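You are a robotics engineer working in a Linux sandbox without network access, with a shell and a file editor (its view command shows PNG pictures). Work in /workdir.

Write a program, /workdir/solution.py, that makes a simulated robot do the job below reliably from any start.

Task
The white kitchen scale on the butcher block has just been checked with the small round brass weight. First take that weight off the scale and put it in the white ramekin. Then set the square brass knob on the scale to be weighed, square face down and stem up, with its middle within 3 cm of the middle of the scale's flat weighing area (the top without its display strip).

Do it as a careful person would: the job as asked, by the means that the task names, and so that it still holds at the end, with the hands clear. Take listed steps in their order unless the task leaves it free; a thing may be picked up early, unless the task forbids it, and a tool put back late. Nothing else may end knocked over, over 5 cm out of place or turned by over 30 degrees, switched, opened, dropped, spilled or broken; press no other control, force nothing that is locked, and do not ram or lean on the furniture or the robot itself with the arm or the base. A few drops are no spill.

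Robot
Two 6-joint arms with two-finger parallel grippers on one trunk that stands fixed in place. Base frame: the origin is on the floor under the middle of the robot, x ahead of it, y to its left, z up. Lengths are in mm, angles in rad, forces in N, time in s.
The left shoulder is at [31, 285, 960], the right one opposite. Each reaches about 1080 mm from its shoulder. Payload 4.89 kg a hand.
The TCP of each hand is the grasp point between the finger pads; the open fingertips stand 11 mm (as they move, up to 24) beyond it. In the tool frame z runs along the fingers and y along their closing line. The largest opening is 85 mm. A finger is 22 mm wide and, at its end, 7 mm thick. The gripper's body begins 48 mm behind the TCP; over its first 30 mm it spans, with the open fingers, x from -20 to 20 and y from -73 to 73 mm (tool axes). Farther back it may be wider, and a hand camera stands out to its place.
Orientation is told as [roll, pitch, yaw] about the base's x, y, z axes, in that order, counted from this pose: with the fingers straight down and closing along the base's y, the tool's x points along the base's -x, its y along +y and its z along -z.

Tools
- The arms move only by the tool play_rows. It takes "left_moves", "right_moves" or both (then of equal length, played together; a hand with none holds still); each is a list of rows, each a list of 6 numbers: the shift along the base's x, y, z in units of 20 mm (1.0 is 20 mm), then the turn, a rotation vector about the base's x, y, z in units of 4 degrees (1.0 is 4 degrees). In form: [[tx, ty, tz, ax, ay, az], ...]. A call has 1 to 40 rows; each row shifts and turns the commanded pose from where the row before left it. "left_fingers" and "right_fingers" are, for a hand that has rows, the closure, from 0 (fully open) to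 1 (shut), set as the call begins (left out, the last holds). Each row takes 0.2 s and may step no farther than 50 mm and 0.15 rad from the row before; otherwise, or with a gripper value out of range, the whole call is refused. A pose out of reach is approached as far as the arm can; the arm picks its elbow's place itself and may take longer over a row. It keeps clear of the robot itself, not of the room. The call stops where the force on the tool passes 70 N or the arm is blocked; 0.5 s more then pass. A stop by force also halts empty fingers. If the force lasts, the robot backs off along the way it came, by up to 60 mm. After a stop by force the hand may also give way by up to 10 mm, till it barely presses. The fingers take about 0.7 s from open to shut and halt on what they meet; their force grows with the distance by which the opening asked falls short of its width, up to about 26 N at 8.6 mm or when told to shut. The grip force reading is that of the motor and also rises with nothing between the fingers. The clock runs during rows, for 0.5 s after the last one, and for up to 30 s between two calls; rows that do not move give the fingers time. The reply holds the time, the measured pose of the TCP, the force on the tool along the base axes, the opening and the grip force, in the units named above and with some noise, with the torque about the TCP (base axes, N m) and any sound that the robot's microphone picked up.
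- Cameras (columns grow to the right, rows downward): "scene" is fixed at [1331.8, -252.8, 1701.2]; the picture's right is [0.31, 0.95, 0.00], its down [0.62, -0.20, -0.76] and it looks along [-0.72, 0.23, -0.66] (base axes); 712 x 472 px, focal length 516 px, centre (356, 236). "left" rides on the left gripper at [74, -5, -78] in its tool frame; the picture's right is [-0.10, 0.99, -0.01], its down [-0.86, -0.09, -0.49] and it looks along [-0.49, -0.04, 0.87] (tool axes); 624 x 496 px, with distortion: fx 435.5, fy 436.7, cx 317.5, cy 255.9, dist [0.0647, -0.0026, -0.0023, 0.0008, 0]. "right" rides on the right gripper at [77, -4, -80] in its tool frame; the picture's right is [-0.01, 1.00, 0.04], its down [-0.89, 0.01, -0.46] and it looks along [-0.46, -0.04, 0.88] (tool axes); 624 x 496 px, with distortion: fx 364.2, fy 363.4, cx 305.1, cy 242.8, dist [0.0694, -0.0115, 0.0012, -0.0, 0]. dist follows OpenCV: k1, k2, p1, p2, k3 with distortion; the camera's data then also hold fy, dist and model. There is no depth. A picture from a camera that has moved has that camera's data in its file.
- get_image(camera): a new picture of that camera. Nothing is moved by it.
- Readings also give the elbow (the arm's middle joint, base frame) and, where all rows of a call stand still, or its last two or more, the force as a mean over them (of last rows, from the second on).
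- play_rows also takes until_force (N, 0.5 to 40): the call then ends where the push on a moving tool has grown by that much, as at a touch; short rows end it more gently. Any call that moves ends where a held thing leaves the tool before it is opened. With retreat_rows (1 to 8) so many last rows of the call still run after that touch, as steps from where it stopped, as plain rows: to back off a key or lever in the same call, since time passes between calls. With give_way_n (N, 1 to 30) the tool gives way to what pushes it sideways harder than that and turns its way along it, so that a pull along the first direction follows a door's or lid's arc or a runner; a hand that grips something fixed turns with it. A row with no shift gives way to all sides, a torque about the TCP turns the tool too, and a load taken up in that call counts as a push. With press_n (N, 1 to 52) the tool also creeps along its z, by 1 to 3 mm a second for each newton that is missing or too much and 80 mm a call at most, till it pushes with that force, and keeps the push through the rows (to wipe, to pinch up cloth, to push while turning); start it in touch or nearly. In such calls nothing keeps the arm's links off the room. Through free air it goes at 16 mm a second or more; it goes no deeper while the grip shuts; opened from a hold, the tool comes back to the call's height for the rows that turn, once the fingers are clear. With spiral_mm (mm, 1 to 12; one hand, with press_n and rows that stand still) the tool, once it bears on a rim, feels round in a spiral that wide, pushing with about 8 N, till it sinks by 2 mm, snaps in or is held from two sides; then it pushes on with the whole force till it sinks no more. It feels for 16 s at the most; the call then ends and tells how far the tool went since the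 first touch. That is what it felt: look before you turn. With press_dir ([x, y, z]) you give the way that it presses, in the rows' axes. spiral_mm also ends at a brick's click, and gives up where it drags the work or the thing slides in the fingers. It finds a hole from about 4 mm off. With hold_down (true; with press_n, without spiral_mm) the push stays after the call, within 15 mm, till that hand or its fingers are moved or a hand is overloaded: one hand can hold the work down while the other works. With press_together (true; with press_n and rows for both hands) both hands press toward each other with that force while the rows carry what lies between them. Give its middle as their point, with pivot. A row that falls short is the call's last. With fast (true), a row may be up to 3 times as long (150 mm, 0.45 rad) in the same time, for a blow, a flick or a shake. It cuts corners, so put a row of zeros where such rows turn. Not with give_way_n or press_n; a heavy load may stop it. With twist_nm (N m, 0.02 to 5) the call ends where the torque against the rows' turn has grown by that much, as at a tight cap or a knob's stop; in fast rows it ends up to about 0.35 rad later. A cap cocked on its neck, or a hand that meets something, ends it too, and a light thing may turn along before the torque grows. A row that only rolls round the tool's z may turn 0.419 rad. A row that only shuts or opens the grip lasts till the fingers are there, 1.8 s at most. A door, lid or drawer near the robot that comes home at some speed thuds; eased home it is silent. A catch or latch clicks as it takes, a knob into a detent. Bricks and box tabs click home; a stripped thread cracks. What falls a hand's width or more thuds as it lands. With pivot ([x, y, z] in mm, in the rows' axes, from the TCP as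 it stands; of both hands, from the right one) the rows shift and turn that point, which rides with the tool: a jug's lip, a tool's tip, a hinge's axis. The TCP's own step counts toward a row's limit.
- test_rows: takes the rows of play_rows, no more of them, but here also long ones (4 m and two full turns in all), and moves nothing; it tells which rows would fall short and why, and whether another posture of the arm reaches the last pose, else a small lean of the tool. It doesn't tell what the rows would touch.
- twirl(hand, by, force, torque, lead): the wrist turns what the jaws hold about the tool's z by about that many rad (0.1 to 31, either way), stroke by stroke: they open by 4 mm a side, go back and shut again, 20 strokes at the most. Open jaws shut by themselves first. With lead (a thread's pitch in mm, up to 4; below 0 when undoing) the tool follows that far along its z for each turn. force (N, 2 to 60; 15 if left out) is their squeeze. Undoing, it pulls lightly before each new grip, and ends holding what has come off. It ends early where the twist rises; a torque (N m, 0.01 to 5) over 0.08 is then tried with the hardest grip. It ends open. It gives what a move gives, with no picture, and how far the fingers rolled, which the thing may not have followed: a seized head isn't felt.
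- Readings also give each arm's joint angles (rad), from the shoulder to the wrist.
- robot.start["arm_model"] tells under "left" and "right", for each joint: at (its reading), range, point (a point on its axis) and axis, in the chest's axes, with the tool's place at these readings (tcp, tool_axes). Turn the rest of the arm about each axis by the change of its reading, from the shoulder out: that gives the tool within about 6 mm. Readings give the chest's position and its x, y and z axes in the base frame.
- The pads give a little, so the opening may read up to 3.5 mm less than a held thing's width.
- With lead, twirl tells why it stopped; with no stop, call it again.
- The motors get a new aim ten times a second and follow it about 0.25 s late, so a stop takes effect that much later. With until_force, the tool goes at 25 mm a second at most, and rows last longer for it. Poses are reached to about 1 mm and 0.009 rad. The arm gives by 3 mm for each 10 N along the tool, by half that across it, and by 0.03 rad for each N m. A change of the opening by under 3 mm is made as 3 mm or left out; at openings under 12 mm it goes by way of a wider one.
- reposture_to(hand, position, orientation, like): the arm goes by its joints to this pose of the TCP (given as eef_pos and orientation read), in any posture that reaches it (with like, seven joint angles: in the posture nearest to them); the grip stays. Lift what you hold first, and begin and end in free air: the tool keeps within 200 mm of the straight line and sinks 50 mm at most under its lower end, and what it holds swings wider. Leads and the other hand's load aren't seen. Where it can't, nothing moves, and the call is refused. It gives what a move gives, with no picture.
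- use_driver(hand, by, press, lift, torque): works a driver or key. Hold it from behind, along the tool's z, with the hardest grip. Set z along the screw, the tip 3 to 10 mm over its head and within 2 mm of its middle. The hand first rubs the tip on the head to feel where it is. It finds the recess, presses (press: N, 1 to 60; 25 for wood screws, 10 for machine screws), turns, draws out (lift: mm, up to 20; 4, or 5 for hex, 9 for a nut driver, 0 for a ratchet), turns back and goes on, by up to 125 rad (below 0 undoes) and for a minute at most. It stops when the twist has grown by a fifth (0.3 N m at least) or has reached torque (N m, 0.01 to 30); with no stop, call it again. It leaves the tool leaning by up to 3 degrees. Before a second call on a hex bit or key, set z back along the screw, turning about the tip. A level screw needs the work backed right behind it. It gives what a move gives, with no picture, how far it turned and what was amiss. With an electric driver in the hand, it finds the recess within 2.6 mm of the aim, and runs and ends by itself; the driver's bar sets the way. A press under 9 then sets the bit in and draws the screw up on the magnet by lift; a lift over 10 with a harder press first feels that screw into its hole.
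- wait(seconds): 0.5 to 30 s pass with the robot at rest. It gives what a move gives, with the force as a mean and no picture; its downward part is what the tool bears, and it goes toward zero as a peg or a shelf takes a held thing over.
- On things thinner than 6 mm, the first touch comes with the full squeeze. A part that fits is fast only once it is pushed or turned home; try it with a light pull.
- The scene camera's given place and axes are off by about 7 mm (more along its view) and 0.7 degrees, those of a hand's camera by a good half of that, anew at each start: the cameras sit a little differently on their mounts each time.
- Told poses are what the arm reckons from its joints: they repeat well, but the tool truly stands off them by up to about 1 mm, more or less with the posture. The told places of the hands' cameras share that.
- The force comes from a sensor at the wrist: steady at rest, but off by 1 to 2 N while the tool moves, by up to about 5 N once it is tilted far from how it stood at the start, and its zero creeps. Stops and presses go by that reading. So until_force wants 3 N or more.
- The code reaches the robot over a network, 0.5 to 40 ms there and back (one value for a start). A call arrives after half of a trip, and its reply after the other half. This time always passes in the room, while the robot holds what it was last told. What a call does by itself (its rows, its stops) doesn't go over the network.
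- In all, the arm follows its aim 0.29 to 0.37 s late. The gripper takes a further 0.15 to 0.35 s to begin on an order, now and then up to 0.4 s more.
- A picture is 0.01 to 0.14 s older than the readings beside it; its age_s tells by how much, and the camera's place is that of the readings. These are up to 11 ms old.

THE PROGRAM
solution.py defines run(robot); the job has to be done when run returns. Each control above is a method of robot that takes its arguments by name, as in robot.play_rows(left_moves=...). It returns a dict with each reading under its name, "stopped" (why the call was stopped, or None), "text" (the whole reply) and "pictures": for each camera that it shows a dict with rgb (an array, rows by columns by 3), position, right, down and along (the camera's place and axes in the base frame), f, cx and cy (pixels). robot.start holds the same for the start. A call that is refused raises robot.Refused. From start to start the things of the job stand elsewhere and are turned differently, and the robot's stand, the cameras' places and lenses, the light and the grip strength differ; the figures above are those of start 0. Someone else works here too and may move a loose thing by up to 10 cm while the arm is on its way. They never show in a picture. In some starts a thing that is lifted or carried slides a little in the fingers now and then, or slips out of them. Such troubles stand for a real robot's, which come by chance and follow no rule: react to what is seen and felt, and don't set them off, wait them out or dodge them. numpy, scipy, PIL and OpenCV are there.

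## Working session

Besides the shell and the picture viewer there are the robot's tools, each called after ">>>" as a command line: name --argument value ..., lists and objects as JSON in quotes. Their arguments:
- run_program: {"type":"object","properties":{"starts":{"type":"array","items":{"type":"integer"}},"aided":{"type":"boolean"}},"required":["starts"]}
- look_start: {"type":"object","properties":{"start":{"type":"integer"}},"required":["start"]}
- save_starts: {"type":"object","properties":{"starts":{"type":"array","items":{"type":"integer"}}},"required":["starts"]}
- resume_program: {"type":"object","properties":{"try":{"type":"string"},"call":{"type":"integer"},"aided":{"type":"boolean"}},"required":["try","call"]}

Start 0 reads:
clock: 0.0
left_eef_pos: [428.3, 202.6, 1261.8]
left_orientation: [0.0, -0.002, -0.002]
left_contact_force: [0.0, 0.0, 0.0]
left_torque: [0.0, 0.0, 0.0]
left_opening: 85.2
left_grip_force: 0.0
left_joint angles: [0.215, -0.155, 0.0, 1.405, 1.25, 1.571, 0.213]
left_elbow: [-6.0, 427.0, 1380.1]
right_eef_pos: [436.5, -185.8, 1262.3]
right_orientation: [0.002, -0.004, 0.0]
right_contact_force: [0.0, 0.0, 0.0]
right_torque: [0.0, 0.0, 0.0]
right_opening: 85.2
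right_grip_force: 0.1
right_joint angles: [0.25, -0.119, 0.0, 1.374, 1.257, 1.571, 0.248]
right_elbow: [9.0, -426.1, 1381.9]
chest position: [0.1, -0.1, 959.8]
chest axes: [[1.0, 0.0, 0.0], [0.0, 1.0, 0.0], [0.0, 0.0, 1.0]]
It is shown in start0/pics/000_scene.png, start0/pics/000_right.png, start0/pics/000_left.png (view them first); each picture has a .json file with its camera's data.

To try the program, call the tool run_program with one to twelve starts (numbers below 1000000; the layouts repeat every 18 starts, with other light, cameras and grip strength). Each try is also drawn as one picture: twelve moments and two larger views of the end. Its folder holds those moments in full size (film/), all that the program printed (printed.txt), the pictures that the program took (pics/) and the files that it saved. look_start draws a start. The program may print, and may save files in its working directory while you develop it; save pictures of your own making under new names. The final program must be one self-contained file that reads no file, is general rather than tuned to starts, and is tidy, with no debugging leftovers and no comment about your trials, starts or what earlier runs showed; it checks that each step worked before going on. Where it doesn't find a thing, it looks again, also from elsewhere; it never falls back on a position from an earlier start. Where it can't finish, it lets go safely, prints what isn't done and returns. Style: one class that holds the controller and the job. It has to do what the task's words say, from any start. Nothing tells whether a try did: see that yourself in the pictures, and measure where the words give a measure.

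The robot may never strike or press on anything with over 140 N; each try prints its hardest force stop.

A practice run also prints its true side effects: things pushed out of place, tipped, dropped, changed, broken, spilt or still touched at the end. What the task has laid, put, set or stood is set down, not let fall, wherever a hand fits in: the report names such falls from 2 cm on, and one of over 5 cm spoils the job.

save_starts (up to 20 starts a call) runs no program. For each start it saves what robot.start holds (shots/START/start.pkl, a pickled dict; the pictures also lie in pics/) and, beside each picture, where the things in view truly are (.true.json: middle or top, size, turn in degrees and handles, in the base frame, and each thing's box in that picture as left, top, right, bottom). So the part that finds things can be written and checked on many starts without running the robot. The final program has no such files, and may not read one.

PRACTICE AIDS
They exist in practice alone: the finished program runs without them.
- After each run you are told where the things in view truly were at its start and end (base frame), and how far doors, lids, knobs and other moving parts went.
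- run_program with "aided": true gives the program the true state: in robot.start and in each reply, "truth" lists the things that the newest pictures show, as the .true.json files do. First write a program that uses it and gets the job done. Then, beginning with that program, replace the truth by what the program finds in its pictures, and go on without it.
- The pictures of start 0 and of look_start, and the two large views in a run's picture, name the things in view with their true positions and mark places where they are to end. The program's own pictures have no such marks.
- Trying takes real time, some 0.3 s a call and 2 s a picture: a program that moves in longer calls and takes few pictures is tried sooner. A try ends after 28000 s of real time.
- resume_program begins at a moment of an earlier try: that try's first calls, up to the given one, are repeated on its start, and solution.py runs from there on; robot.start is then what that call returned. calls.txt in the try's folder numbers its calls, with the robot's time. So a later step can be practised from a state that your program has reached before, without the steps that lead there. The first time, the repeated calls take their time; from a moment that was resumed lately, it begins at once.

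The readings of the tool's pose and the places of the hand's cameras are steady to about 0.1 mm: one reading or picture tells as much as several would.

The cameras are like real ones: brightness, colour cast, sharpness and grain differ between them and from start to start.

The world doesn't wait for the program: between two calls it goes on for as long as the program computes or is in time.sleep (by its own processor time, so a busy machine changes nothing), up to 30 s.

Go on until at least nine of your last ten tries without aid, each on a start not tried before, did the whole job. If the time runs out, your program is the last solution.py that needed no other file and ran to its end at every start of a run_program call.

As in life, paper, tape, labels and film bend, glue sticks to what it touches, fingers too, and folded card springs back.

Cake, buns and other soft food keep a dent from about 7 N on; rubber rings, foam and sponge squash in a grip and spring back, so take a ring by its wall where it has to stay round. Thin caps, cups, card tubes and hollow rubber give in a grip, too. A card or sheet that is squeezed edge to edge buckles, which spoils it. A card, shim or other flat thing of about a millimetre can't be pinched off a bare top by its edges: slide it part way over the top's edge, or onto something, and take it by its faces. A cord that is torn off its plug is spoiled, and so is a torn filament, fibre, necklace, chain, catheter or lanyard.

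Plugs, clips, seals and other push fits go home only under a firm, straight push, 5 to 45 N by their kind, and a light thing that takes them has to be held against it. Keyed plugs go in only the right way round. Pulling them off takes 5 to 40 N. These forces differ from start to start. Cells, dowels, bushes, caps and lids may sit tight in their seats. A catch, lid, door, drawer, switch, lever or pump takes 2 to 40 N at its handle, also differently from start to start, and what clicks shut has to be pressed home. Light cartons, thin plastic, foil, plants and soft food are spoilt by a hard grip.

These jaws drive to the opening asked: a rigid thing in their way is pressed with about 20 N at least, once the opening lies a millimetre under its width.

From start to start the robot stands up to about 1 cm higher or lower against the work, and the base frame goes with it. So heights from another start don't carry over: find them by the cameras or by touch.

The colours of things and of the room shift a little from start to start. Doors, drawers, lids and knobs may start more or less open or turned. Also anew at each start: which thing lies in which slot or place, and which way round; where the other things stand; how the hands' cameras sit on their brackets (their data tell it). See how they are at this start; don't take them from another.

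```bash
cd /workdir; ls -laR . | head -50; cat start0/pics/*.json; nproc; python -c "import cv2, numpy, scipy; print(cv2.__version__, numpy.__version__, scipy.__version__)"; pip list 2>/dev/null
```

```text
.:
total 16
drwxr-xr-x  4 agent agent 4096 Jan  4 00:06 .
drwxr-xr-x 22 root  root  4096 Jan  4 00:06 ..
drwxr-xr-x  2 agent agent 4096 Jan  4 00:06 pics
drwxr-xr-x  3 agent agent 4096 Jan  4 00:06 start0

./pics:
total 8
drwxr-xr-x 2 agent agent 4096 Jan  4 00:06 .
drwxr-xr-x 4 agent agent 4096 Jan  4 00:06 ..

./start0:
total 12
drwxr-xr-x 3 agent agent 4096 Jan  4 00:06 .
drwxr-xr-x 4 agent agent 4096 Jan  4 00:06 ..
drwxr-xr-x 2 agent agent 4096 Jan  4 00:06 pics

./start0/pics:
total 1152
drwxr-xr-x 2 agent agent   4096 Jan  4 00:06 .
drwxr-xr-x 3 agent agent   4096 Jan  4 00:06 ..
-rw-r--r-- 1 agent agent    276 Jan  1  1970 000_left.json
-rw-r--r-- 1 agent agent 352206 Jan  1  1970 000_left.png
-rw-r--r-- 1 agent agent    272 Jan  1  1970 000_right.json
-rw-r--r-- 1 agent agent 340125 Jan  1  1970 000_right.png
-rw-r--r-- 1 agent agent    197 Jan  1  1970 000_scene.json
-rw-r--r-- 1 agent agent 462601 Jan  1  1970 000_scene.png
{"position": [353.6, 198.2, 1339.6], "right": [0.1011, 0.9947, 0.0158], "down": [0.8635, -0.0957, 0.4953], "along": [0.4941, -0.0365, -0.8686], "f": 435.5, "cx": 317.5, "cy": 255.9, "fy": 436.7, "dist": [0.0647, -0.0026, -0.0023, 0.0008, 0], "model": "radial", "age_s": 0.025}{"position": [360.0, -189.5, 1341.5], "right": [0.01, 0.9992, -0.0409], "down": [0.8835, 0.0104, 0.4683], "along": [0.4683, -0.0408, -0.8826], "f": 364.2, "cx": 305.1, "cy": 242.8, "fy": 363.4, "dist": [0.0694, -0.0115, 0.0012, -0.0, 0], "model": "radial", "age_s": 0.022}{"position": [1331.8, -252.8, 1701.2], "right": [0.3088, 0.9511, 0.0], "down": [0.6233, -0.2023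, -0.7553], "along": [-0.7184, 0.2332, -0.6553], "f": 516.0, "cx": 356.0, "cy": 236.0, "age_s": 0.083}2
4.12.0 2.3.5 1.16.1
```

View /workdir/start0/pics/000_scene.png

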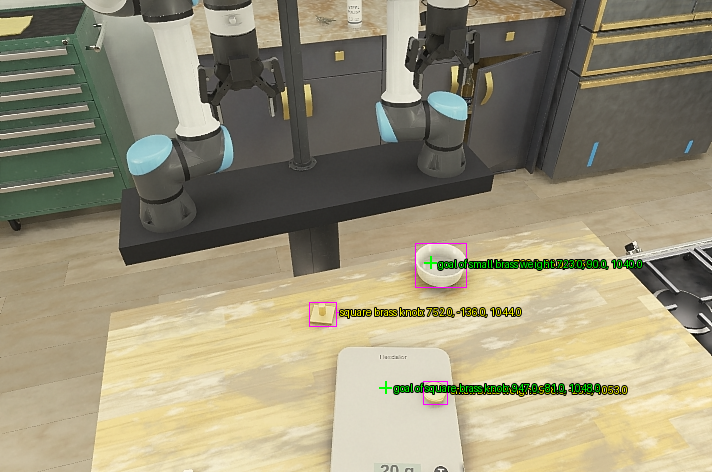

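View /workdir/start0/pics/000_right.png

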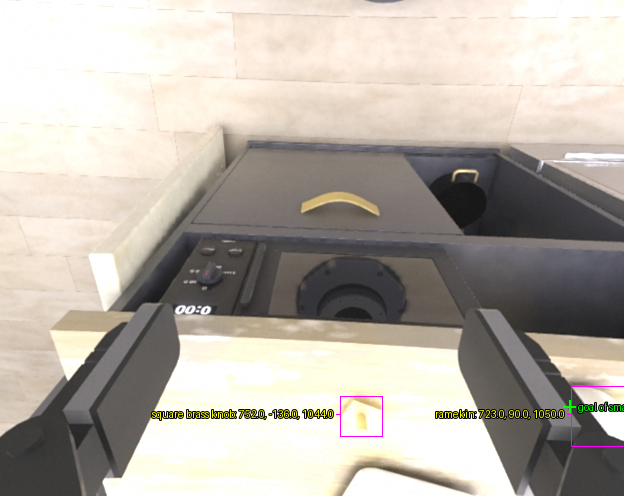

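View /workdir/start0/pics/000_left.png

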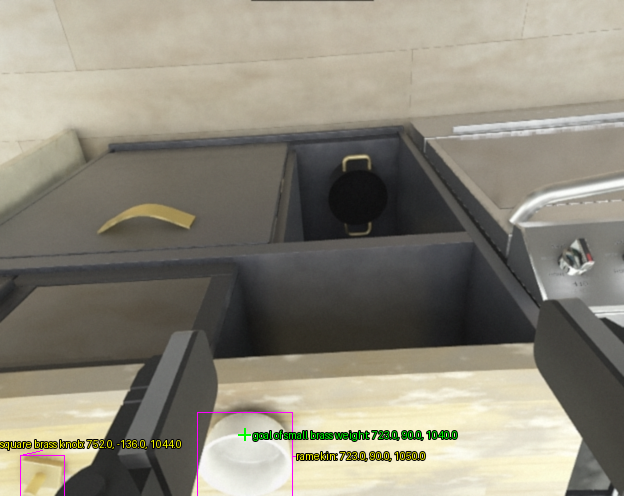

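>>> save_starts --starts '[0,1,2,3,4,5,6,7,8,9,10,11,12,13,14,15,16,17]'

```text
shots/0: start.pkl, pics/000_scene.true.json, pics/000_right.true.json, pics/000_left.true.json
shots/1: start.pkl, pics/000_scene.true.json, pics/000_right.true.json, pics/000_left.true.json
shots/2: start.pkl, pics/000_scene.true.json, pics/000_right.true.json, pics/000_left.true.json
shots/3: start.pkl, pics/000_scene.true.json, pics/000_right.true.json, pics/000_left.true.json
shots/4: start.pkl, pics/000_scene.true.json, pics/000_right.true.json, pics/000_left.true.json
shots/5: start.pkl, pics/000_scene.true.json, pics/000_right.true.json, pics/000_left.true.json
shots/6: start.pkl, pics/000_scene.true.json, pics/000_right.true.json, pics/000_left.true.json
shots/7: start.pkl, pics/000_scene.true.json, pics/000_right.true.json, pics/000_left.true.json
shots/8: start.pkl, pics/000_scene.true.json, pics/000_right.true.json, pics/000_left.true.json
shots/9: start.pkl, pics/000_scene.true.json, pics/000_right.true.json, pics/000_left.true.json
shots/10: start.pkl, pics/000_scene.true.json, pics/000_right.true.json, pics/000_left.true.json
shots/11: start.pkl, pics/000_scene.true.json, pics/000_right.true.json, pics/000_left.true.json
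shots/12: start.pkl, pics/000_scene.true.json, pics/000_right.true.json, pics/000_left.true.json
shots/13: start.pkl, pics/000_scene.true.json, pics/000_right.true.json, pics/000_left.true.json
shots/14: start.pkl, pics/000_scene.true.json, pics/000_right.true.json, pics/000_left.true.json
shots/15: start.pkl, pics/000_scene.true.json, pics/000_right.true.json, pics/000_left.true.json
shots/16: start.pkl, pics/000_scene.true.json, pics/000_right.true.json, pics/000_left.true.json
shots/17: start.pkl, pics/000_scene.true.json, pics/000_right.true.json, pics/000_left.true.json
```

```bash
cd /workdir; ls -R shots | head -40; cat shots/0/pics/*.true.json
```

```text
shots:
0
1
10
11
12
13
14
15
16
17
2
3
4
5
6
7
8
9

shots/0:
pics
start.pkl

shots/0/pics:
000_left.json
000_left.png
000_left.true.json
000_right.json
000_right.png
000_right.true.json
000_scene.json
000_scene.png
000_scene.true.json

shots/1:
pics
start.pkl

shots/1/pics:
{"time_s": 0.0, "things": [{"name": "small brass weight", "centre": [958.0, -25.0, 1053.0], "size": [34.0, 34.0, 11.0], "yaw": -17.0, "tilt": 0, "foot_top_z": [1048.0, 1059.0]}, {"name": "ramekin", "centre": [723.0, 90.0, 1050.0], "size": [90.0, 86.0, 41.0], "yaw": 75.0, "tilt": 0, "foot_top_z": [1030.0, 1071.0], "box": [197, 412, 292, 497]}, {"name": "square brass knob", "centre": [752.0, -136.0, 1044.0], "size": [38.0, 38.0, 29.0], "yaw": -25.0, "tilt": 0, "foot_top_z": [1030.0, 1059.0], "handles": [[752.0, -136.0, 1034.0]], "box": [20, 455, 64, 500]}, {"name": "kitchen scale pan", "top": [947.0, -81.0, 1048.0], "size": [146.0, 140.0], "yaw": 71.0}]}{"time_s": 0.0, "things": [{"name": "small brass weight", "centre": [958.0, -25.0, 1053.0], "size": [34.0, 34.0, 11.0], "yaw": -17.0, "tilt": 0, "foot_top_z": [1048.0, 1059.0]}, {"name": "ramekin",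 "centre": [723.0, 90.0, 1050.0], "size": [90.0, 86.0, 41.0], "yaw": 75.0, "tilt": 0, "foot_top_z": [1030.0, 1071.0], "box": [571, 386, 636, 446]}, {"name": "square brass knob", "centre": [752.0, -136.0, 1044.0], "size": [38.0, 38.0, 29.0], "yaw": -25.0, "tilt": 0, "foot_top_z": [1030.0, 1059.0], "handles": [[752.0, -136.0, 1034.0]], "box": [340, 396, 382, 436]}, {"name": "kitchen scale pan", "top": [947.0, -81.0, 1048.0], "size": [146.0, 140.0], "yaw": 71.0}]}{"time_s": 0.0, "things": [{"name": "small brass weight", "centre": [958.0, -25.0, 1053.0], "size": [34.0, 34.0, 11.0], "yaw": -17.0, "tilt": 0, "foot_top_z": [1048.0, 1059.0], "box": [423, 381, 447, 404]}, {"name": "ramekin", "centre": [723.0, 90.0, 1050.0], "size": [90.0, 86.0, 41.0], "yaw": 75.0, "tilt": 0, "foot_top_z": [1030.0, 1071.0], "box": [415, 243, 466, 287]}, {"name": "square brass knob", "centre": [752.0, -136.0, 1044.0], "size": [38.0, 38.0, 29.0], "yaw": -25.0, "tilt": 0, "foot_top_z": [1030.0, 1059.0], "handles": [[752.0, -136.0, 1034.0]], "box": [309, 302, 336, 326]}, {"name": "kitchen scale pan", "top": [947.0, -81.0, 1048.0], "size": [146.0, 140.0], "yaw": 71.0}]}
```

```bash
cd /workdir; cat > dump.py <<'E'
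import pickle, json, numpy as np, cv2
for s in range(18):
    d=pickle.load(open(f'shots/{s}/start.pkl','rb'))
    t=json.load(open(f'shots/{s}/pics/000_scene.true.json'))
    p=d['pictures']['scene']
    print(s, 'cam',p['position'],p['along'],p['f'],p['rgb'].shape, d['left_eef_pos'], d['right_eef_pos'], [ (d['pictures'][h]['f'],d['pictures'][h]['rgb'].shape) for h in ('left','right')])
    for th in t['things']:
        print('    ',{k:v for k,v in th.items()})
d=pickle.load(open(f'shots/0/start.pkl','rb'))
for k,v in d.items():
    if k!='pictures': print(k,v)
print({k:v for k,v in d['pictures']['left'].items() if k!='rgb'})
for j in range(3):
    ims=[cv2.resize(cv2.imread(f'shots/{s}/pics/000_scene.png'),(712,472)) for s in range(j*6,j*6+6)]
    cv2.imwrite(f'pics/m{j}.png',np.vstack([np.hstack(ims[i:i+2]) for i in (0,2,4)]))
E
python dump.py
```

```text
0 cam [1331.8 -252.8 1701.2] [-0.7184  0.2332 -0.6553] 516.0 (472, 712, 3) [428.3, 202.6, 1261.8] [436.5, -185.8, 1262.3] [(435.5, (496, 624, 3)), (364.2, (496, 624, 3))]
     {'name': 'small brass weight', 'centre': [958.0, -25.0, 1053.0], 'size': [34.0, 34.0, 11.0], 'yaw': -17.0, 'tilt': 0, 'foot_top_z': [1048.0, 1059.0], 'box': [423, 381, 447, 404]}
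     {'name': 'ramekin', 'centre': [723.0, 90.0, 1050.0], 'size': [90.0, 86.0, 41.0], 'yaw': 75.0, 'tilt': 0, 'foot_top_z': [1030.0, 1071.0], 'box': [415, 243, 466, 287]}
     {'name': 'square brass knob', 'centre': [752.0, -136.0, 1044.0], 'size': [38.0, 38.0, 29.0], 'yaw': -25.0, 'tilt': 0, 'foot_top_z': [1030.0, 1059.0], 'handles': [[752.0, -136.0, 1034.0]], 'box': [309, 302, 336, 326]}
     {'name': 'kitchen scale pan', 'top': [947.0, -81.0, 1048.0], 'size': [146.0, 140.0], 'yaw': 71.0}
1 cam [1521.4 -692.  1817.4] [-0.6327  0.5472 -0.548 ] 648.4 (472, 712, 3) [327.9, 207.7, 1337.5] [374.6, -100.1, 1255.4] [(413.8, (496, 624, 3)), (366.6, (496, 624, 3))]
     {'name': 'small brass weight', 'centre': [850.0, 135.0, 1047.0], 'size': [34.0, 34.0, 11.0], 'yaw': -67.0, 'tilt': 0, 'foot_top_z': [1042.0, 1053.0], 'box': [436, 266, 454, 278]}
     {'name': 'ramekin', 'centre': [704.0, 349.0, 1044.0], 'size': [90.0, 86.0, 41.0], 'yaw': -16.0, 'tilt': 0, 'foot_top_z': [1024.0, 1065.0], 'box': [441, 193, 480, 223]}
     {'name': 'square brass knob', 'centre': [1023.0, -240.0, 1038.0], 'size': [38.0, 38.0, 29.0], 'yaw': 125.0, 'tilt': 0, 'foot_top_z': [1024.0, 1053.0], 'handles': [[1023.0, -240.0, 1028.0]], 'box': [348, 415, 377, 443]}
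     {'name': 'kitchen scale pan', 'top': [869.0, 73.0, 1042.0], 'size': [146.0, 140.0], 'yaw': 74.0}
2 cam [1230.2 -107.1 1957.9] [-0.5793  0.1128 -0.8073] 577.5 (472, 712, 3) [371.5, 112.6, 1268.6] [429.3, -203.2, 1269.7] [(353.1, (496, 624, 3)), (414.8, (496, 624, 3))]
     {'name': 'small brass weight', 'centre': [805.0, -35.0, 1061.0], 'size': [34.0, 34.0, 11.0], 'yaw': 100.0, 'tilt': 0, 'foot_top_z': [1055.0, 1066.0], 'box': [343, 336, 363, 355]}
     {'name': 'ramekin', 'centre': [883.0, 311.0, 1058.0], 'size': [90.0, 86.0, 41.0], 'yaw': 80.0, 'tilt': 0, 'foot_top_z': [1037.0, 1078.0], 'box': [537, 320, 593, 373]}
     {'name': 'square brass knob', 'centre': [671.0, -391.0, 1052.0], 'size': [38.0, 38.0, 29.0], 'yaw': 81.0, 'tilt': 0, 'foot_top_z': [1037.0, 1066.0], 'handles': [[671.0, -391.0, 1041.0]], 'box': [133, 311, 158, 331]}
     {'name': 'kitchen scale pan', 'top': [819.0, -92.0, 1055.0], 'size': [146.0, 140.0], 'yaw': 101.0}
     {'name': 'microwave door', 'centre': [624.0, -176.0, 870.0], 'handles': [[598.0, -324.0, 869.0]], 'moves': 'turns', 'axis': [0.0, 0.0, -1.0], 'pivot': [628.0, -2.0, 744.0], 'now': 0.0, 'shut_open': [0.0, 88.0]}
3 cam [1481.8   82.  1699.3] [-0.8096 -0.0071 -0.587 ] 618.6 (472, 712, 3) [365.1, 129.5, 1319.0] [373.4, -106.5, 1260.8] [(413.3, (496, 624, 3)), (436.2, (496, 624, 3))]
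     {'name': 'small brass weight', 'centre': [790.0, -9.0, 1053.0], 'size': [34.0, 34.0, 11.0], 'yaw': -66.0, 'tilt': 0, 'foot_top_z': [1047.0, 1058.0], 'box': [288, 301, 310, 319]}
     {'name': 'ramekin', 'centre': [943.0, 333.0, 1049.0], 'size': [90.0, 86.0, 41.0], 'yaw': -149.0, 'tilt': 0, 'foot_top_z': [1029.0, 1070.0], 'box': [516, 358, 588, 424]}
     {'name': 'square brass knob', 'centre': [751.0, -259.0, 1044.0], 'size': [38.0, 38.0, 29.0], 'yaw': -113.0, 'tilt': 0, 'foot_top_z': [1029.0, 1058.0], 'handles': [[751.0, -259.0, 1033.0]], 'box': [127, 288, 162, 314]}
     {'name': 'kitchen scale pan', 'top': [847.0, 23.0, 1047.0], 'size': [146.0, 140.0], 'yaw': 89.0}
4 cam [1083.1 -337.9 1879.9] [-0.5492  0.3049 -0.7781] 554.6 (472, 712, 3) [378.1, 86.5, 1252.3] [323.7, -213.4, 1354.2] [(415.2, (496, 624, 3)), (426.2, (496, 624, 3))]
     {'name': 'small brass weight', 'centre': [683.0, -83.0, 1044.0], 'size': [34.0, 34.0, 11.0], 'yaw': -1.0, 'tilt': 0, 'foot_top_z': [1039.0, 1050.0], 'box': [357, 320, 377, 338]}
     {'name': 'ramekin', 'centre': [709.0, 276.0, 1041.0], 'size': [90.0, 86.0, 41.0], 'yaw': 86.0, 'tilt': 0, 'foot_top_z': [1021.0, 1062.0], 'box': [518, 234, 568, 280]}
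     {'name': 'square brass knob', 'centre': [679.0, -418.0, 1035.0], 'size': [38.0, 38.0, 29.0], 'yaw': 24.0, 'tilt': 0, 'foot_top_z': [1021.0, 1050.0], 'handles': [[679.0, -418.0, 1025.0]], 'box': [157, 409, 192, 443]}
     {'name': 'kitchen scale pan', 'top': [755.0, -65.0, 1039.0], 'size': [146.0, 140.0], 'yaw': 71.0}
5 cam [1309.2  205.2 1790.8] [-0.5903 -0.3151 -0.7432] 446.5 (472, 712, 3) [376.5, 94.2, 1288.1] [352.8, -161.6, 1309.2] [(428.7, (496, 624, 3)), (401.5, (496, 624, 3))]
     {'name': 'small brass weight', 'centre': [883.0, -33.0, 1045.0], 'size': [34.0, 34.0, 11.0], 'yaw': -137.0, 'tilt': 0, 'foot_top_z': [1040.0, 1051.0], 'box': [340, 296, 357, 312]}
     {'name': 'ramekin', 'centre': [972.0, 135.0, 1042.0], 'size': [90.0, 86.0, 41.0], 'yaw': -33.0, 'tilt': 0, 'foot_top_z': [1022.0, 1063.0], 'box': [385, 353, 437, 407]}
     {'name': 'square brass knob', 'centre': [952.0, -244.0, 1036.0], 'size': [38.0, 38.0, 29.0], 'yaw': -108.0, 'tilt': 0, 'foot_top_z': [1022.0, 1051.0], 'handles': [[952.0, -244.0, 1026.0]], 'box': [229, 283, 255, 305]}
     {'name': 'kitchen scale pan', 'top': [899.0, -67.0, 1040.0], 'size': [146.0, 140.0], 'yaw': 74.0}
6 cam [1266.2 -284.6 1728.2] [-0.7268 -0.1175 -0.6767] 506.9 (472, 712, 3) [382.7, -65.4, 1269.6] [314.0, -464.4, 1335.6] [(356.0, (496, 624, 3)), (407.9, (496, 624, 3))]
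     {'name': 'small brass weight', 'centre': [763.0, -513.0, 1061.0], 'size': [34.0, 34.0, 11.0], 'yaw': -151.0, 'tilt': 0, 'foot_top_z': [1056.0, 1067.0], 'box': [253, 309, 274, 327]}
     {'name': 'ramekin', 'centre': [853.0, -266.0, 1058.0], 'size': [90.0, 86.0, 41.0], 'yaw': 124.0, 'tilt': 0, 'foot_top_z': [1038.0, 1079.0], 'box': [379, 356, 441, 418]}
     {'name': 'square brass knob', 'centre': [617.0, -684.0, 1052.0], 'size': [38.0, 38.0, 29.0], 'yaw': -85.0, 'tilt': 0, 'foot_top_z': [1038.0, 1067.0], 'handles': [[617.0, -684.0, 1042.0]], 'box': [188, 242, 214, 262]}
     {'name': 'kitchen scale pan', 'top': [798.0, -497.0, 1056.0], 'size': [146.0, 140.0], 'yaw': 36.0}
7 cam [1170.7 -415.5 1710.1] [-0.5895  0.4326 -0.6821] 486.7 (472, 712, 3) [426.4, 207.4, 1253.5] [360.6, -143.3, 1277.2] [(411.8, (496, 624, 3)), (401.1, (496, 624, 3))]
     {'name': 'small brass weight', 'centre': [873.0, -22.0, 1045.0], 'size': [34.0, 34.0, 11.0], 'yaw': 90.0, 'tilt': 0, 'foot_top_z': [1039.0, 1050.0], 'box': [430, 333, 451, 352]}
     {'name': 'ramekin', 'centre': [717.0, 189.0, 1042.0], 'size': [90.0, 86.0, 41.0], 'yaw': 90.0, 'tilt': 0, 'foot_top_z': [1021.0, 1062.0], 'box': [442, 219, 488, 258]}
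     {'name': 'square brass knob', 'centre': [938.0, -192.0, 1036.0], 'size': [38.0, 38.0, 29.0], 'yaw': 18.0, 'tilt': 0, 'foot_top_z': [1021.0, 1050.0], 'handles': [[938.0, -192.0, 1025.0]], 'box': [365, 422, 401, 459]}
     {'name': 'kitchen scale pan', 'top': [795.0, 30.0, 1039.0], 'size': [146.0, 140.0], 'yaw': 95.0}
8 cam [1413.4   54.7 1789. ] [-0.7253  0.0072 -0.6884] 626.2 (472, 712, 3) [412.9, 232.6, 1271.2] [377.2, -89.8, 1270.4] [(408.2, (496, 624, 3)), (346.2, (496, 624, 3))]
     {'name': 'small brass weight', 'centre': [781.0, 100.0, 1062.0], 'size': [34.0, 34.0, 11.0], 'yaw': -18.0, 'tilt': 0, 'foot_top_z': [1057.0, 1068.0], 'box': [373, 286, 395, 305]}
     {'name': 'ramekin', 'centre': [964.0, 285.0, 1059.0], 'size': [90.0, 86.0, 41.0], 'yaw': 174.0, 'tilt': 0, 'foot_top_z': [1039.0, 1080.0], 'box': [498, 367, 569, 436]}
     {'name': 'square brass knob', 'centre': [764.0, -232.0, 1053.0], 'size': [38.0, 38.0, 29.0], 'yaw': 71.0, 'tilt': 0, 'foot_top_z': [1039.0, 1068.0], 'handles': [[764.0, -232.0, 1043.0]], 'box': [152, 281, 186, 307]}
     {'name': 'kitchen scale pan', 'top': [823.0, 64.0, 1057.0], 'size': [146.0, 140.0], 'yaw': 81.0}
9 cam [ 994.1 -587.4 2002.8] [-0.3365  0.681  -0.6504] 648.4 (472, 712, 3) [332.4, 338.6, 1316.3] [386.4, -35.7, 1255.6] [(365.8, (496, 624, 3)), (428.1, (496, 624, 3))]
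     {'name': 'small brass weight', 'centre': [843.0, 324.0, 1048.0], 'size': [34.0, 34.0, 11.0], 'yaw': 160.0, 'tilt': 0, 'foot_top_z': [1042.0, 1053.0], 'box': [485, 303, 503, 317]}
     {'name': 'ramekin', 'centre': [831.0, 456.0, 1045.0], 'size': [90.0, 86.0, 41.0], 'yaw': 147.0, 'tilt': 0, 'foot_top_z': [1024.0, 1065.0], 'box': [486, 248, 529, 285]}
     {'name': 'square brass knob', 'centre': [606.0, 201.0, 1039.0], 'size': [38.0, 38.0, 29.0], 'yaw': 153.0, 'tilt': 0, 'foot_top_z': [1024.0, 1053.0], 'handles': [[606.0, 201.0, 1028.0]], 'box': [347, 309, 373, 330]}
     {'name': 'kitchen scale pan', 'top': [824.0, 287.0, 1042.0], 'size': [146.0, 140.0], 'yaw': 79.0}
10 cam [ 965.   182.5 1914.2] [-0.323  -0.4614 -0.8263] 565.8 (472, 712, 3) [387.7, 25.0, 1308.9] [442.1, -344.4, 1253.2] [(412.8, (496, 624, 3)), (372.5, (496, 624, 3))]
     {'name': 'small brass weight', 'centre': [808.0, -212.0, 1045.0], 'size': [34.0, 34.0, 11.0], 'yaw': 84.0, 'tilt': 0, 'foot_top_z': [1040.0, 1051.0], 'box': [283, 316, 304, 335]}
     {'name': 'ramekin', 'centre': [636.0, -145.0, 1042.0], 'size': [90.0, 86.0, 41.0], 'yaw': -108.0, 'tilt': 0, 'foot_top_z': [1022.0, 1063.0], 'box': [374, 275, 426, 326]}
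     {'name': 'square brass knob', 'centre': [983.0, -471.0, 1036.0], 'size': [38.0, 38.0, 29.0], 'yaw': -35.0, 'tilt': 0, 'foot_top_z': [1022.0, 1051.0], 'handles': [[983.0, -471.0, 1026.0]], 'box': [126, 263, 152, 283]}
     {'name': 'kitchen scale pan', 'top': [853.0, -260.0, 1040.0], 'size': [146.0, 140.0], 'yaw': 86.0}
     {'name': 'microwave time dial', 'centre': [576.0, -392.0, 864.0], 'handles': [[571.0, -392.0, 864.0]], 'moves': 'turns', 'axis': [1.0, -0.07, 0.0], 'pivot': [583.0, -392.0, 864.0], 'now': -0.0, 'shut_open': [0.0, 240.0]}
11 cam [1202.2 -574.3 1635. ] [-0.6865  0.4872 -0.5397] 603.3 (472, 712, 3) [385.1, 48.7, 1270.4] [455.9, -325.7, 1271.4] [(357.2, (496, 624, 3)), (415.1, (496, 624, 3))]
     {'name': 'small brass weight', 'centre': [859.0, -135.0, 1063.0], 'size': [34.0, 34.0, 11.0], 'yaw': -4.0, 'tilt': 0, 'foot_top_z': [1057.0, 1068.0], 'box': [462, 368, 489, 390]}
     {'name': 'ramekin', 'centre': [642.0, -13.0, 1060.0], 'size': [90.0, 86.0, 41.0], 'yaw': 14.0, 'tilt': 0, 'foot_top_z': [1039.0, 1080.0], 'box': [406, 243, 462, 288]}
     {'name': 'square brass knob', 'centre': [633.0, -363.0, 1054.0], 'size': [38.0, 38.0, 29.0], 'yaw': -120.0, 'tilt': 0, 'foot_top_z': [1039.0, 1068.0], 'handles': [[633.0, -363.0, 1043.0]], 'box': [222, 344, 252, 373]}
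     {'name': 'kitchen scale pan', 'top': [850.0, -202.0, 1057.0], 'size': [146.0, 140.0], 'yaw': 86.0}
     {'name': 'microwave time dial', 'centre': [575.0, -332.0, 881.0], 'handles': [[570.0, -332.0, 881.0]], 'moves': 'turns', 'axis': [1.0, -0.07, 0.0], 'pivot': [582.0, -333.0, 881.0], 'now': -0.0, 'shut_open': [0.0, 240.0]}
12 cam [ 646.7 -623.9 1711.1] [-0.0773  0.7631 -0.6417] 567.9 (472, 712, 3) [362.2, 141.1, 1324.4] [370.9, -113.8, 1318.4] [(367.9, (496, 624, 3)), (397.5, (496, 624, 3))]
     {'name': 'small brass weight', 'centre': [773.0, 58.0, 1048.0], 'size': [34.0, 34.0, 11.0], 'yaw': 56.0, 'tilt': 0, 'foot_top_z': [1043.0, 1054.0], 'box': [466, 273, 487, 290]}
     {'name': 'ramekin', 'centre': [827.0, 202.0, 1045.0], 'size': [90.0, 86.0, 41.0], 'yaw': -162.0, 'tilt': 0, 'foot_top_z': [1025.0, 1066.0], 'box': [479, 207, 529, 249]}
     {'name': 'square brass knob', 'centre': [790.0, -188.0, 1039.0], 'size': [38.0, 38.0, 29.0], 'yaw': 89.0, 'tilt': 0, 'foot_top_z': [1025.0, 1054.0], 'handles': [[790.0, -188.0, 1029.0]], 'box': [482, 409, 514, 439]}
     {'name': 'kitchen scale pan', 'top': [776.0, -11.0, 1043.0], 'size': [146.0, 140.0], 'yaw': 83.0}
13 cam [ 693.7 -536.1 1797.2] [-0.0808  0.6983 -0.7112] 495.5 (472, 712, 3) [341.7, 184.4, 1308.7] [350.9, -165.7, 1314.0] [(393.7, (496, 624, 3)), (426.5, (496, 624, 3))]
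     {'name': 'small brass weight', 'centre': [948.0, -11.0, 1054.0], 'size': [34.0, 34.0, 11.0], 'yaw': 58.0, 'tilt': 0, 'foot_top_z': [1049.0, 1060.0], 'box': [516, 320, 536, 337]}
     {'name': 'ramekin', 'centre': [739.0, 345.0, 1051.0], 'size': [90.0, 86.0, 41.0], 'yaw': -137.0, 'tilt': 0, 'foot_top_z': [1031.0, 1072.0], 'box': [393, 175, 432, 208]}
     {'name': 'square brass knob', 'centre': [839.0, -177.0, 1045.0], 'size': [38.0, 38.0, 29.0], 'yaw': 73.0, 'tilt': 0, 'foot_top_z': [1031.0, 1060.0], 'handles': [[839.0, -177.0, 1035.0]], 'box': [453, 403, 482, 434]}
     {'name': 'kitchen scale pan', 'top': [854.0, -42.0, 1049.0], 'size': [146.0, 140.0], 'yaw': 71.0}
14 cam [ 993.5 -583.5 1930.6] [-0.3351  0.5486 -0.766 ] 575.0 (472, 712, 3) [430.7, 198.4, 1265.8] [357.4, -151.1, 1306.0] [(379.6, (496, 624, 3)), (397.0, (496, 624, 3))]
     {'name': 'small brass weight', 'centre': [890.0, 47.0, 1057.0], 'size': [34.0, 34.0, 11.0], 'yaw': 16.0, 'tilt': 0, 'foot_top_z': [1052.0, 1063.0], 'box': [477, 284, 495, 301]}
     {'name': 'ramekin', 'centre': [946.0, 327.0, 1054.0], 'size': [90.0, 86.0, 41.0], 'yaw': -98.0, 'tilt': 0, 'foot_top_z': [1034.0, 1075.0], 'box': [544, 188, 590, 228]}
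     {'name': 'square brass knob', 'centre': [678.0, -362.0, 1048.0], 'size': [38.0, 38.0, 29.0], 'yaw': -2.0, 'tilt': 0, 'foot_top_z': [1034.0, 1063.0], 'handles': [[678.0, -362.0, 1038.0]], 'box': [239, 407, 273, 440]}
     {'name': 'kitchen scale pan', 'top': [895.0, -6.0, 1052.0], 'size': [146.0, 140.0], 'yaw': 84.0}
15 cam [1240.6  447.1 1801.3] [-0.5606 -0.3287 -0.7601] 472.5 (472, 712, 3) [473.0, 301.9, 1255.5] [366.2, -128.3, 1255.6] [(401.1, (496, 624, 3)), (437.6, (496, 624, 3))]
     {'name': 'small brass weight', 'centre': [831.0, 63.0, 1048.0], 'size': [34.0, 34.0, 11.0], 'yaw': -23.0, 'tilt': 0, 'foot_top_z': [1042.0, 1053.0], 'box': [290, 273, 307, 289]}
     {'name': 'ramekin', 'centre': [946.0, 297.0, 1045.0], 'size': [90.0, 86.0, 41.0], 'yaw': 58.0, 'tilt': 0, 'foot_top_z': [1024.0, 1065.0], 'box': [348, 358, 403, 414]}
     {'name': 'square brass knob', 'centre': [810.0, -63.0, 1039.0], 'size': [38.0, 38.0, 29.0], 'yaw': 74.0, 'tilt': 0, 'foot_top_z': [1024.0, 1053.0], 'handles': [[810.0, -63.0, 1028.0]], 'box': [244, 245, 268, 266]}
     {'name': 'kitchen scale pan', 'top': [895.0, 116.0, 1042.0], 'size': [146.0, 140.0], 'yaw': 96.0}
16 cam [1526.2  -50.8 1701.1] [-8.e-01 -7.e-04 -6.e-01] 600.1 (472, 712, 3) [370.8, 115.3, 1285.8] [360.6, -142.9, 1292.6] [(376.8, (496, 624, 3)), (392.7, (496, 624, 3))]
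     {'name': 'small brass weight', 'centre': [825.0, -55.0, 1053.0], 'size': [34.0, 34.0, 11.0], 'yaw': 69.0, 'tilt': 0, 'foot_top_z': [1048.0, 1059.0], 'box': [344, 287, 365, 304]}
     {'name': 'ramekin', 'centre': [1011.0, 212.0, 1050.0], 'size': [90.0, 86.0, 41.0], 'yaw': -121.0, 'tilt': 0, 'foot_top_z': [1030.0, 1070.0], 'box': [521, 355, 592, 420]}
     {'name': 'square brass knob', 'centre': [809.0, -399.0, 1044.0], 'size': [38.0, 38.0, 29.0], 'yaw': -62.0, 'tilt': 0, 'foot_top_z': [1030.0, 1059.0], 'handles': [[809.0, -399.0, 1034.0]], 'box': [130, 287, 159, 313]}
     {'name': 'kitchen scale pan', 'top': [872.0, -30.0, 1048.0], 'size': [146.0, 140.0], 'yaw': 97.0}
17 cam [ 868.3  638.9 1647.6] [-0.2679 -0.7663 -0.584 ] 606.7 (472, 712, 3) [372.0, 109.9, 1270.4] [403.8, -249.1, 1271.1] [(354.9, (496, 624, 3)), (415.4, (496, 624, 3))]
     {'name': 'small brass weight', 'centre': [866.0, -55.0, 1062.0], 'size': [34.0, 34.0, 11.0], 'yaw': -23.0, 'tilt': 0, 'foot_top_z': [1057.0, 1068.0], 'box': [182, 293, 207, 311]}
     {'name': 'ramekin', 'centre': [903.0, 93.0, 1059.0], 'size': [90.0, 86.0, 41.0], 'yaw': 139.0, 'tilt': 0, 'foot_top_z': [1039.0, 1080.0], 'box': [139, 349, 216, 418]}
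     {'name': 'square brass knob', 'centre': [796.0, -241.0, 1053.0], 'size': [38.0, 38.0, 29.0], 'yaw': -137.0, 'tilt': 0, 'foot_top_z': [1039.0, 1068.0], 'handles': [[796.0, -241.0, 1043.0]], 'box': [208, 219, 239, 243]}
     {'name': 'kitchen scale pan', 'top': [875.0, -107.0, 1057.0], 'size': [146.0, 140.0], 'yaw': 91.0}
     {'name': 'microwave time dial', 'centre': [612.0, -285.0, 881.0], 'handles': [[607.0, -285.0, 881.0]], 'moves': 'turns', 'axis': [1.0, 0.01, 0.0], 'pivot': [619.0, -285.0, 881.0], 'now': -0.0, 'shut_open': [0.0, 240.0]}
stopped None
text clock: 0.0
left_eef_pos: [428.3, 202.6, 1261.8]
left_orientation: [0.0, -0.002, -0.002]
left_contact_force: [0.0, 0.0, 0.0]
left_torque: [0.0, 0.0, 0.0]
left_opening: 85.2
left_grip_force: 0.0
left_joint angles: [0.215, -0.155, 0.0, 1.405, 1.25, 1.571, 0.213]
left_elbow: [-6.0, 427.0, 1380.1]
right_eef_pos: [436.5, -185.8, 1262.3]
right_orientation: [0.002, -0.004, 0.0]
right_contact_force: [0.0, 0.0, 0.0]
right_torque: [0.0, 0.0, 0.0]
right_opening: 85.2
right_grip_force: 0.1
right_joint angles: [0.25, -0.119, 0.0, 1.374, 1.257, 1.571, 0.248]
right_elbow: [9.0, -426.1, 1381.9]
chest position: [0.1, -0.1, 959.8]
chest axes: [[1.0, 0.0, 0.0], [0.0, 1.0, 0.0], [0.0, 0.0, 1.0]]
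clock 0.0
left_eef_pos [428.3, 202.6, 1261.8]
left_orientation [0.0, -0.002, -0.002]
left_contact_force [0.0, 0.0, 0.0]
left_torque [0.0, 0.0, 0.0]
left_opening 85.2
left_grip_force 0.0
left_joint angles [0.215, -0.155, 0.0, 1.405, 1.25, 1.571, 0.213]
left_elbow [-6.0, 427.0, 1380.1]
right_eef_pos [436.5, -185.8, 1262.3]
right_orientation [0.002, -0.004, 0.0]
right_contact_force [0.0, 0.0, 0.0]
right_torque [0.0, 0.0, 0.0]
right_opening 85.2
right_grip_force 0.1
right_joint angles [0.25, -0.119, 0.0, 1.374, 1.257, 1.571, 0.248]
right_elbow [9.0, -426.1, 1381.9]
chest position [0.1, -0.1, 959.8]
chest axes [[1.0, 0.0, 0.0], [0.0, 1.0, 0.0], [0.0, 0.0, 1.0]]
arm_model {'left': {'at': [0.21468, -0.15603, 0.0, 1.40499, 1.25, 1.57132, 0.21363], 'range': [[-2.96706, 2.96706], [-1.65806, 1.95477], [0.0, 0.0], [0.03491, 2.86234], [-1.15192, 4.76475], [-2.96706, 2.96706], [-3.05433, 3.05433]], 'point': [[60.0, 420.0, 0.0], [30.6, 285.2, 0.0], [30.6, 285.2, 0.0], [-6.0, 427.2, 419.8], [357.3, 348.0, 543.8], [330.3, 223.9, 543.8], [428.1, 202.7, 443.9]], 'axis': [[0.0, 0.0, -1.0], [0.213, 0.9771, 0.0], [0.0, 0.0, 0.0], [0.213, 0.9771, 0.0], [-0.213, -0.9771, 0.0], [0.9771, -0.213, 0.001], [-0.0011, -0.0003, 1.0]], 'slides': [False, False, False, False, False, False, False], 'tcp': [428.3, 202.7, 301.9], 'tool_axes': [[-1.0, 0.001, -0.0011], [0.001, 1.0, 0.0003], [0.0011, 0.0003, -1.0]]}, 'right': {'at': [0.24958, -0.11903, 0.0, 1.37288, 1.25681, 1.57045, 0.24871], 'range': [[-2.96706, 2.96706], [-1.65806, 1.95477], [0.0, 0.0], [0.03491, 2.86234], [-1.15192, 4.76475], [-2.96706, 2.96706], [-3.05433, 3.05433]], 'point': [[60.0, -420.0, 0.0], [25.9, -286.3, 0.0], [25.9, -286.3, 0.0], [9.3, -425.7, 422.0], [370.3, -333.7, 544.2], [338.9, -210.6, 544.2], [436.1, -185.8, 444.5]], 'axis':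 [[0.0, 0.0, 1.0], [-0.2469, 0.969, 0.0], [0.0, 0.0, 0.0], [-0.2469, 0.969, 0.0], [0.2469, -0.969, 0.0], [-0.969, -0.2469, -0.003], [0.0029, 0.0011, -1.0]], 'slides': [False, False, False, False, False, False, False], 'tcp': [436.5, -185.7, 302.4], 'tool_axes': [[-1.0, -0.0009, -0.0029], [-0.0009, 1.0, 0.0011], [0.0029, 0.0011, -1.0]]}}
{'position': array([ 353.6,  198.2, 1339.6]), 'right': array([0.1011, 0.9947, 0.0158]), 'down': array([ 0.8635, -0.0957,  0.4953]), 'along': array([ 0.4941, -0.0365, -0.8686]), 'f': 435.5, 'cx': 317.5, 'cy': 255.9, 'fy': 436.7, 'dist': array([ 0.0647, -0.0026, -0.0023,  0.0008,  0.    ]), 'model': 'radial', 'age_s': 0.025}
```

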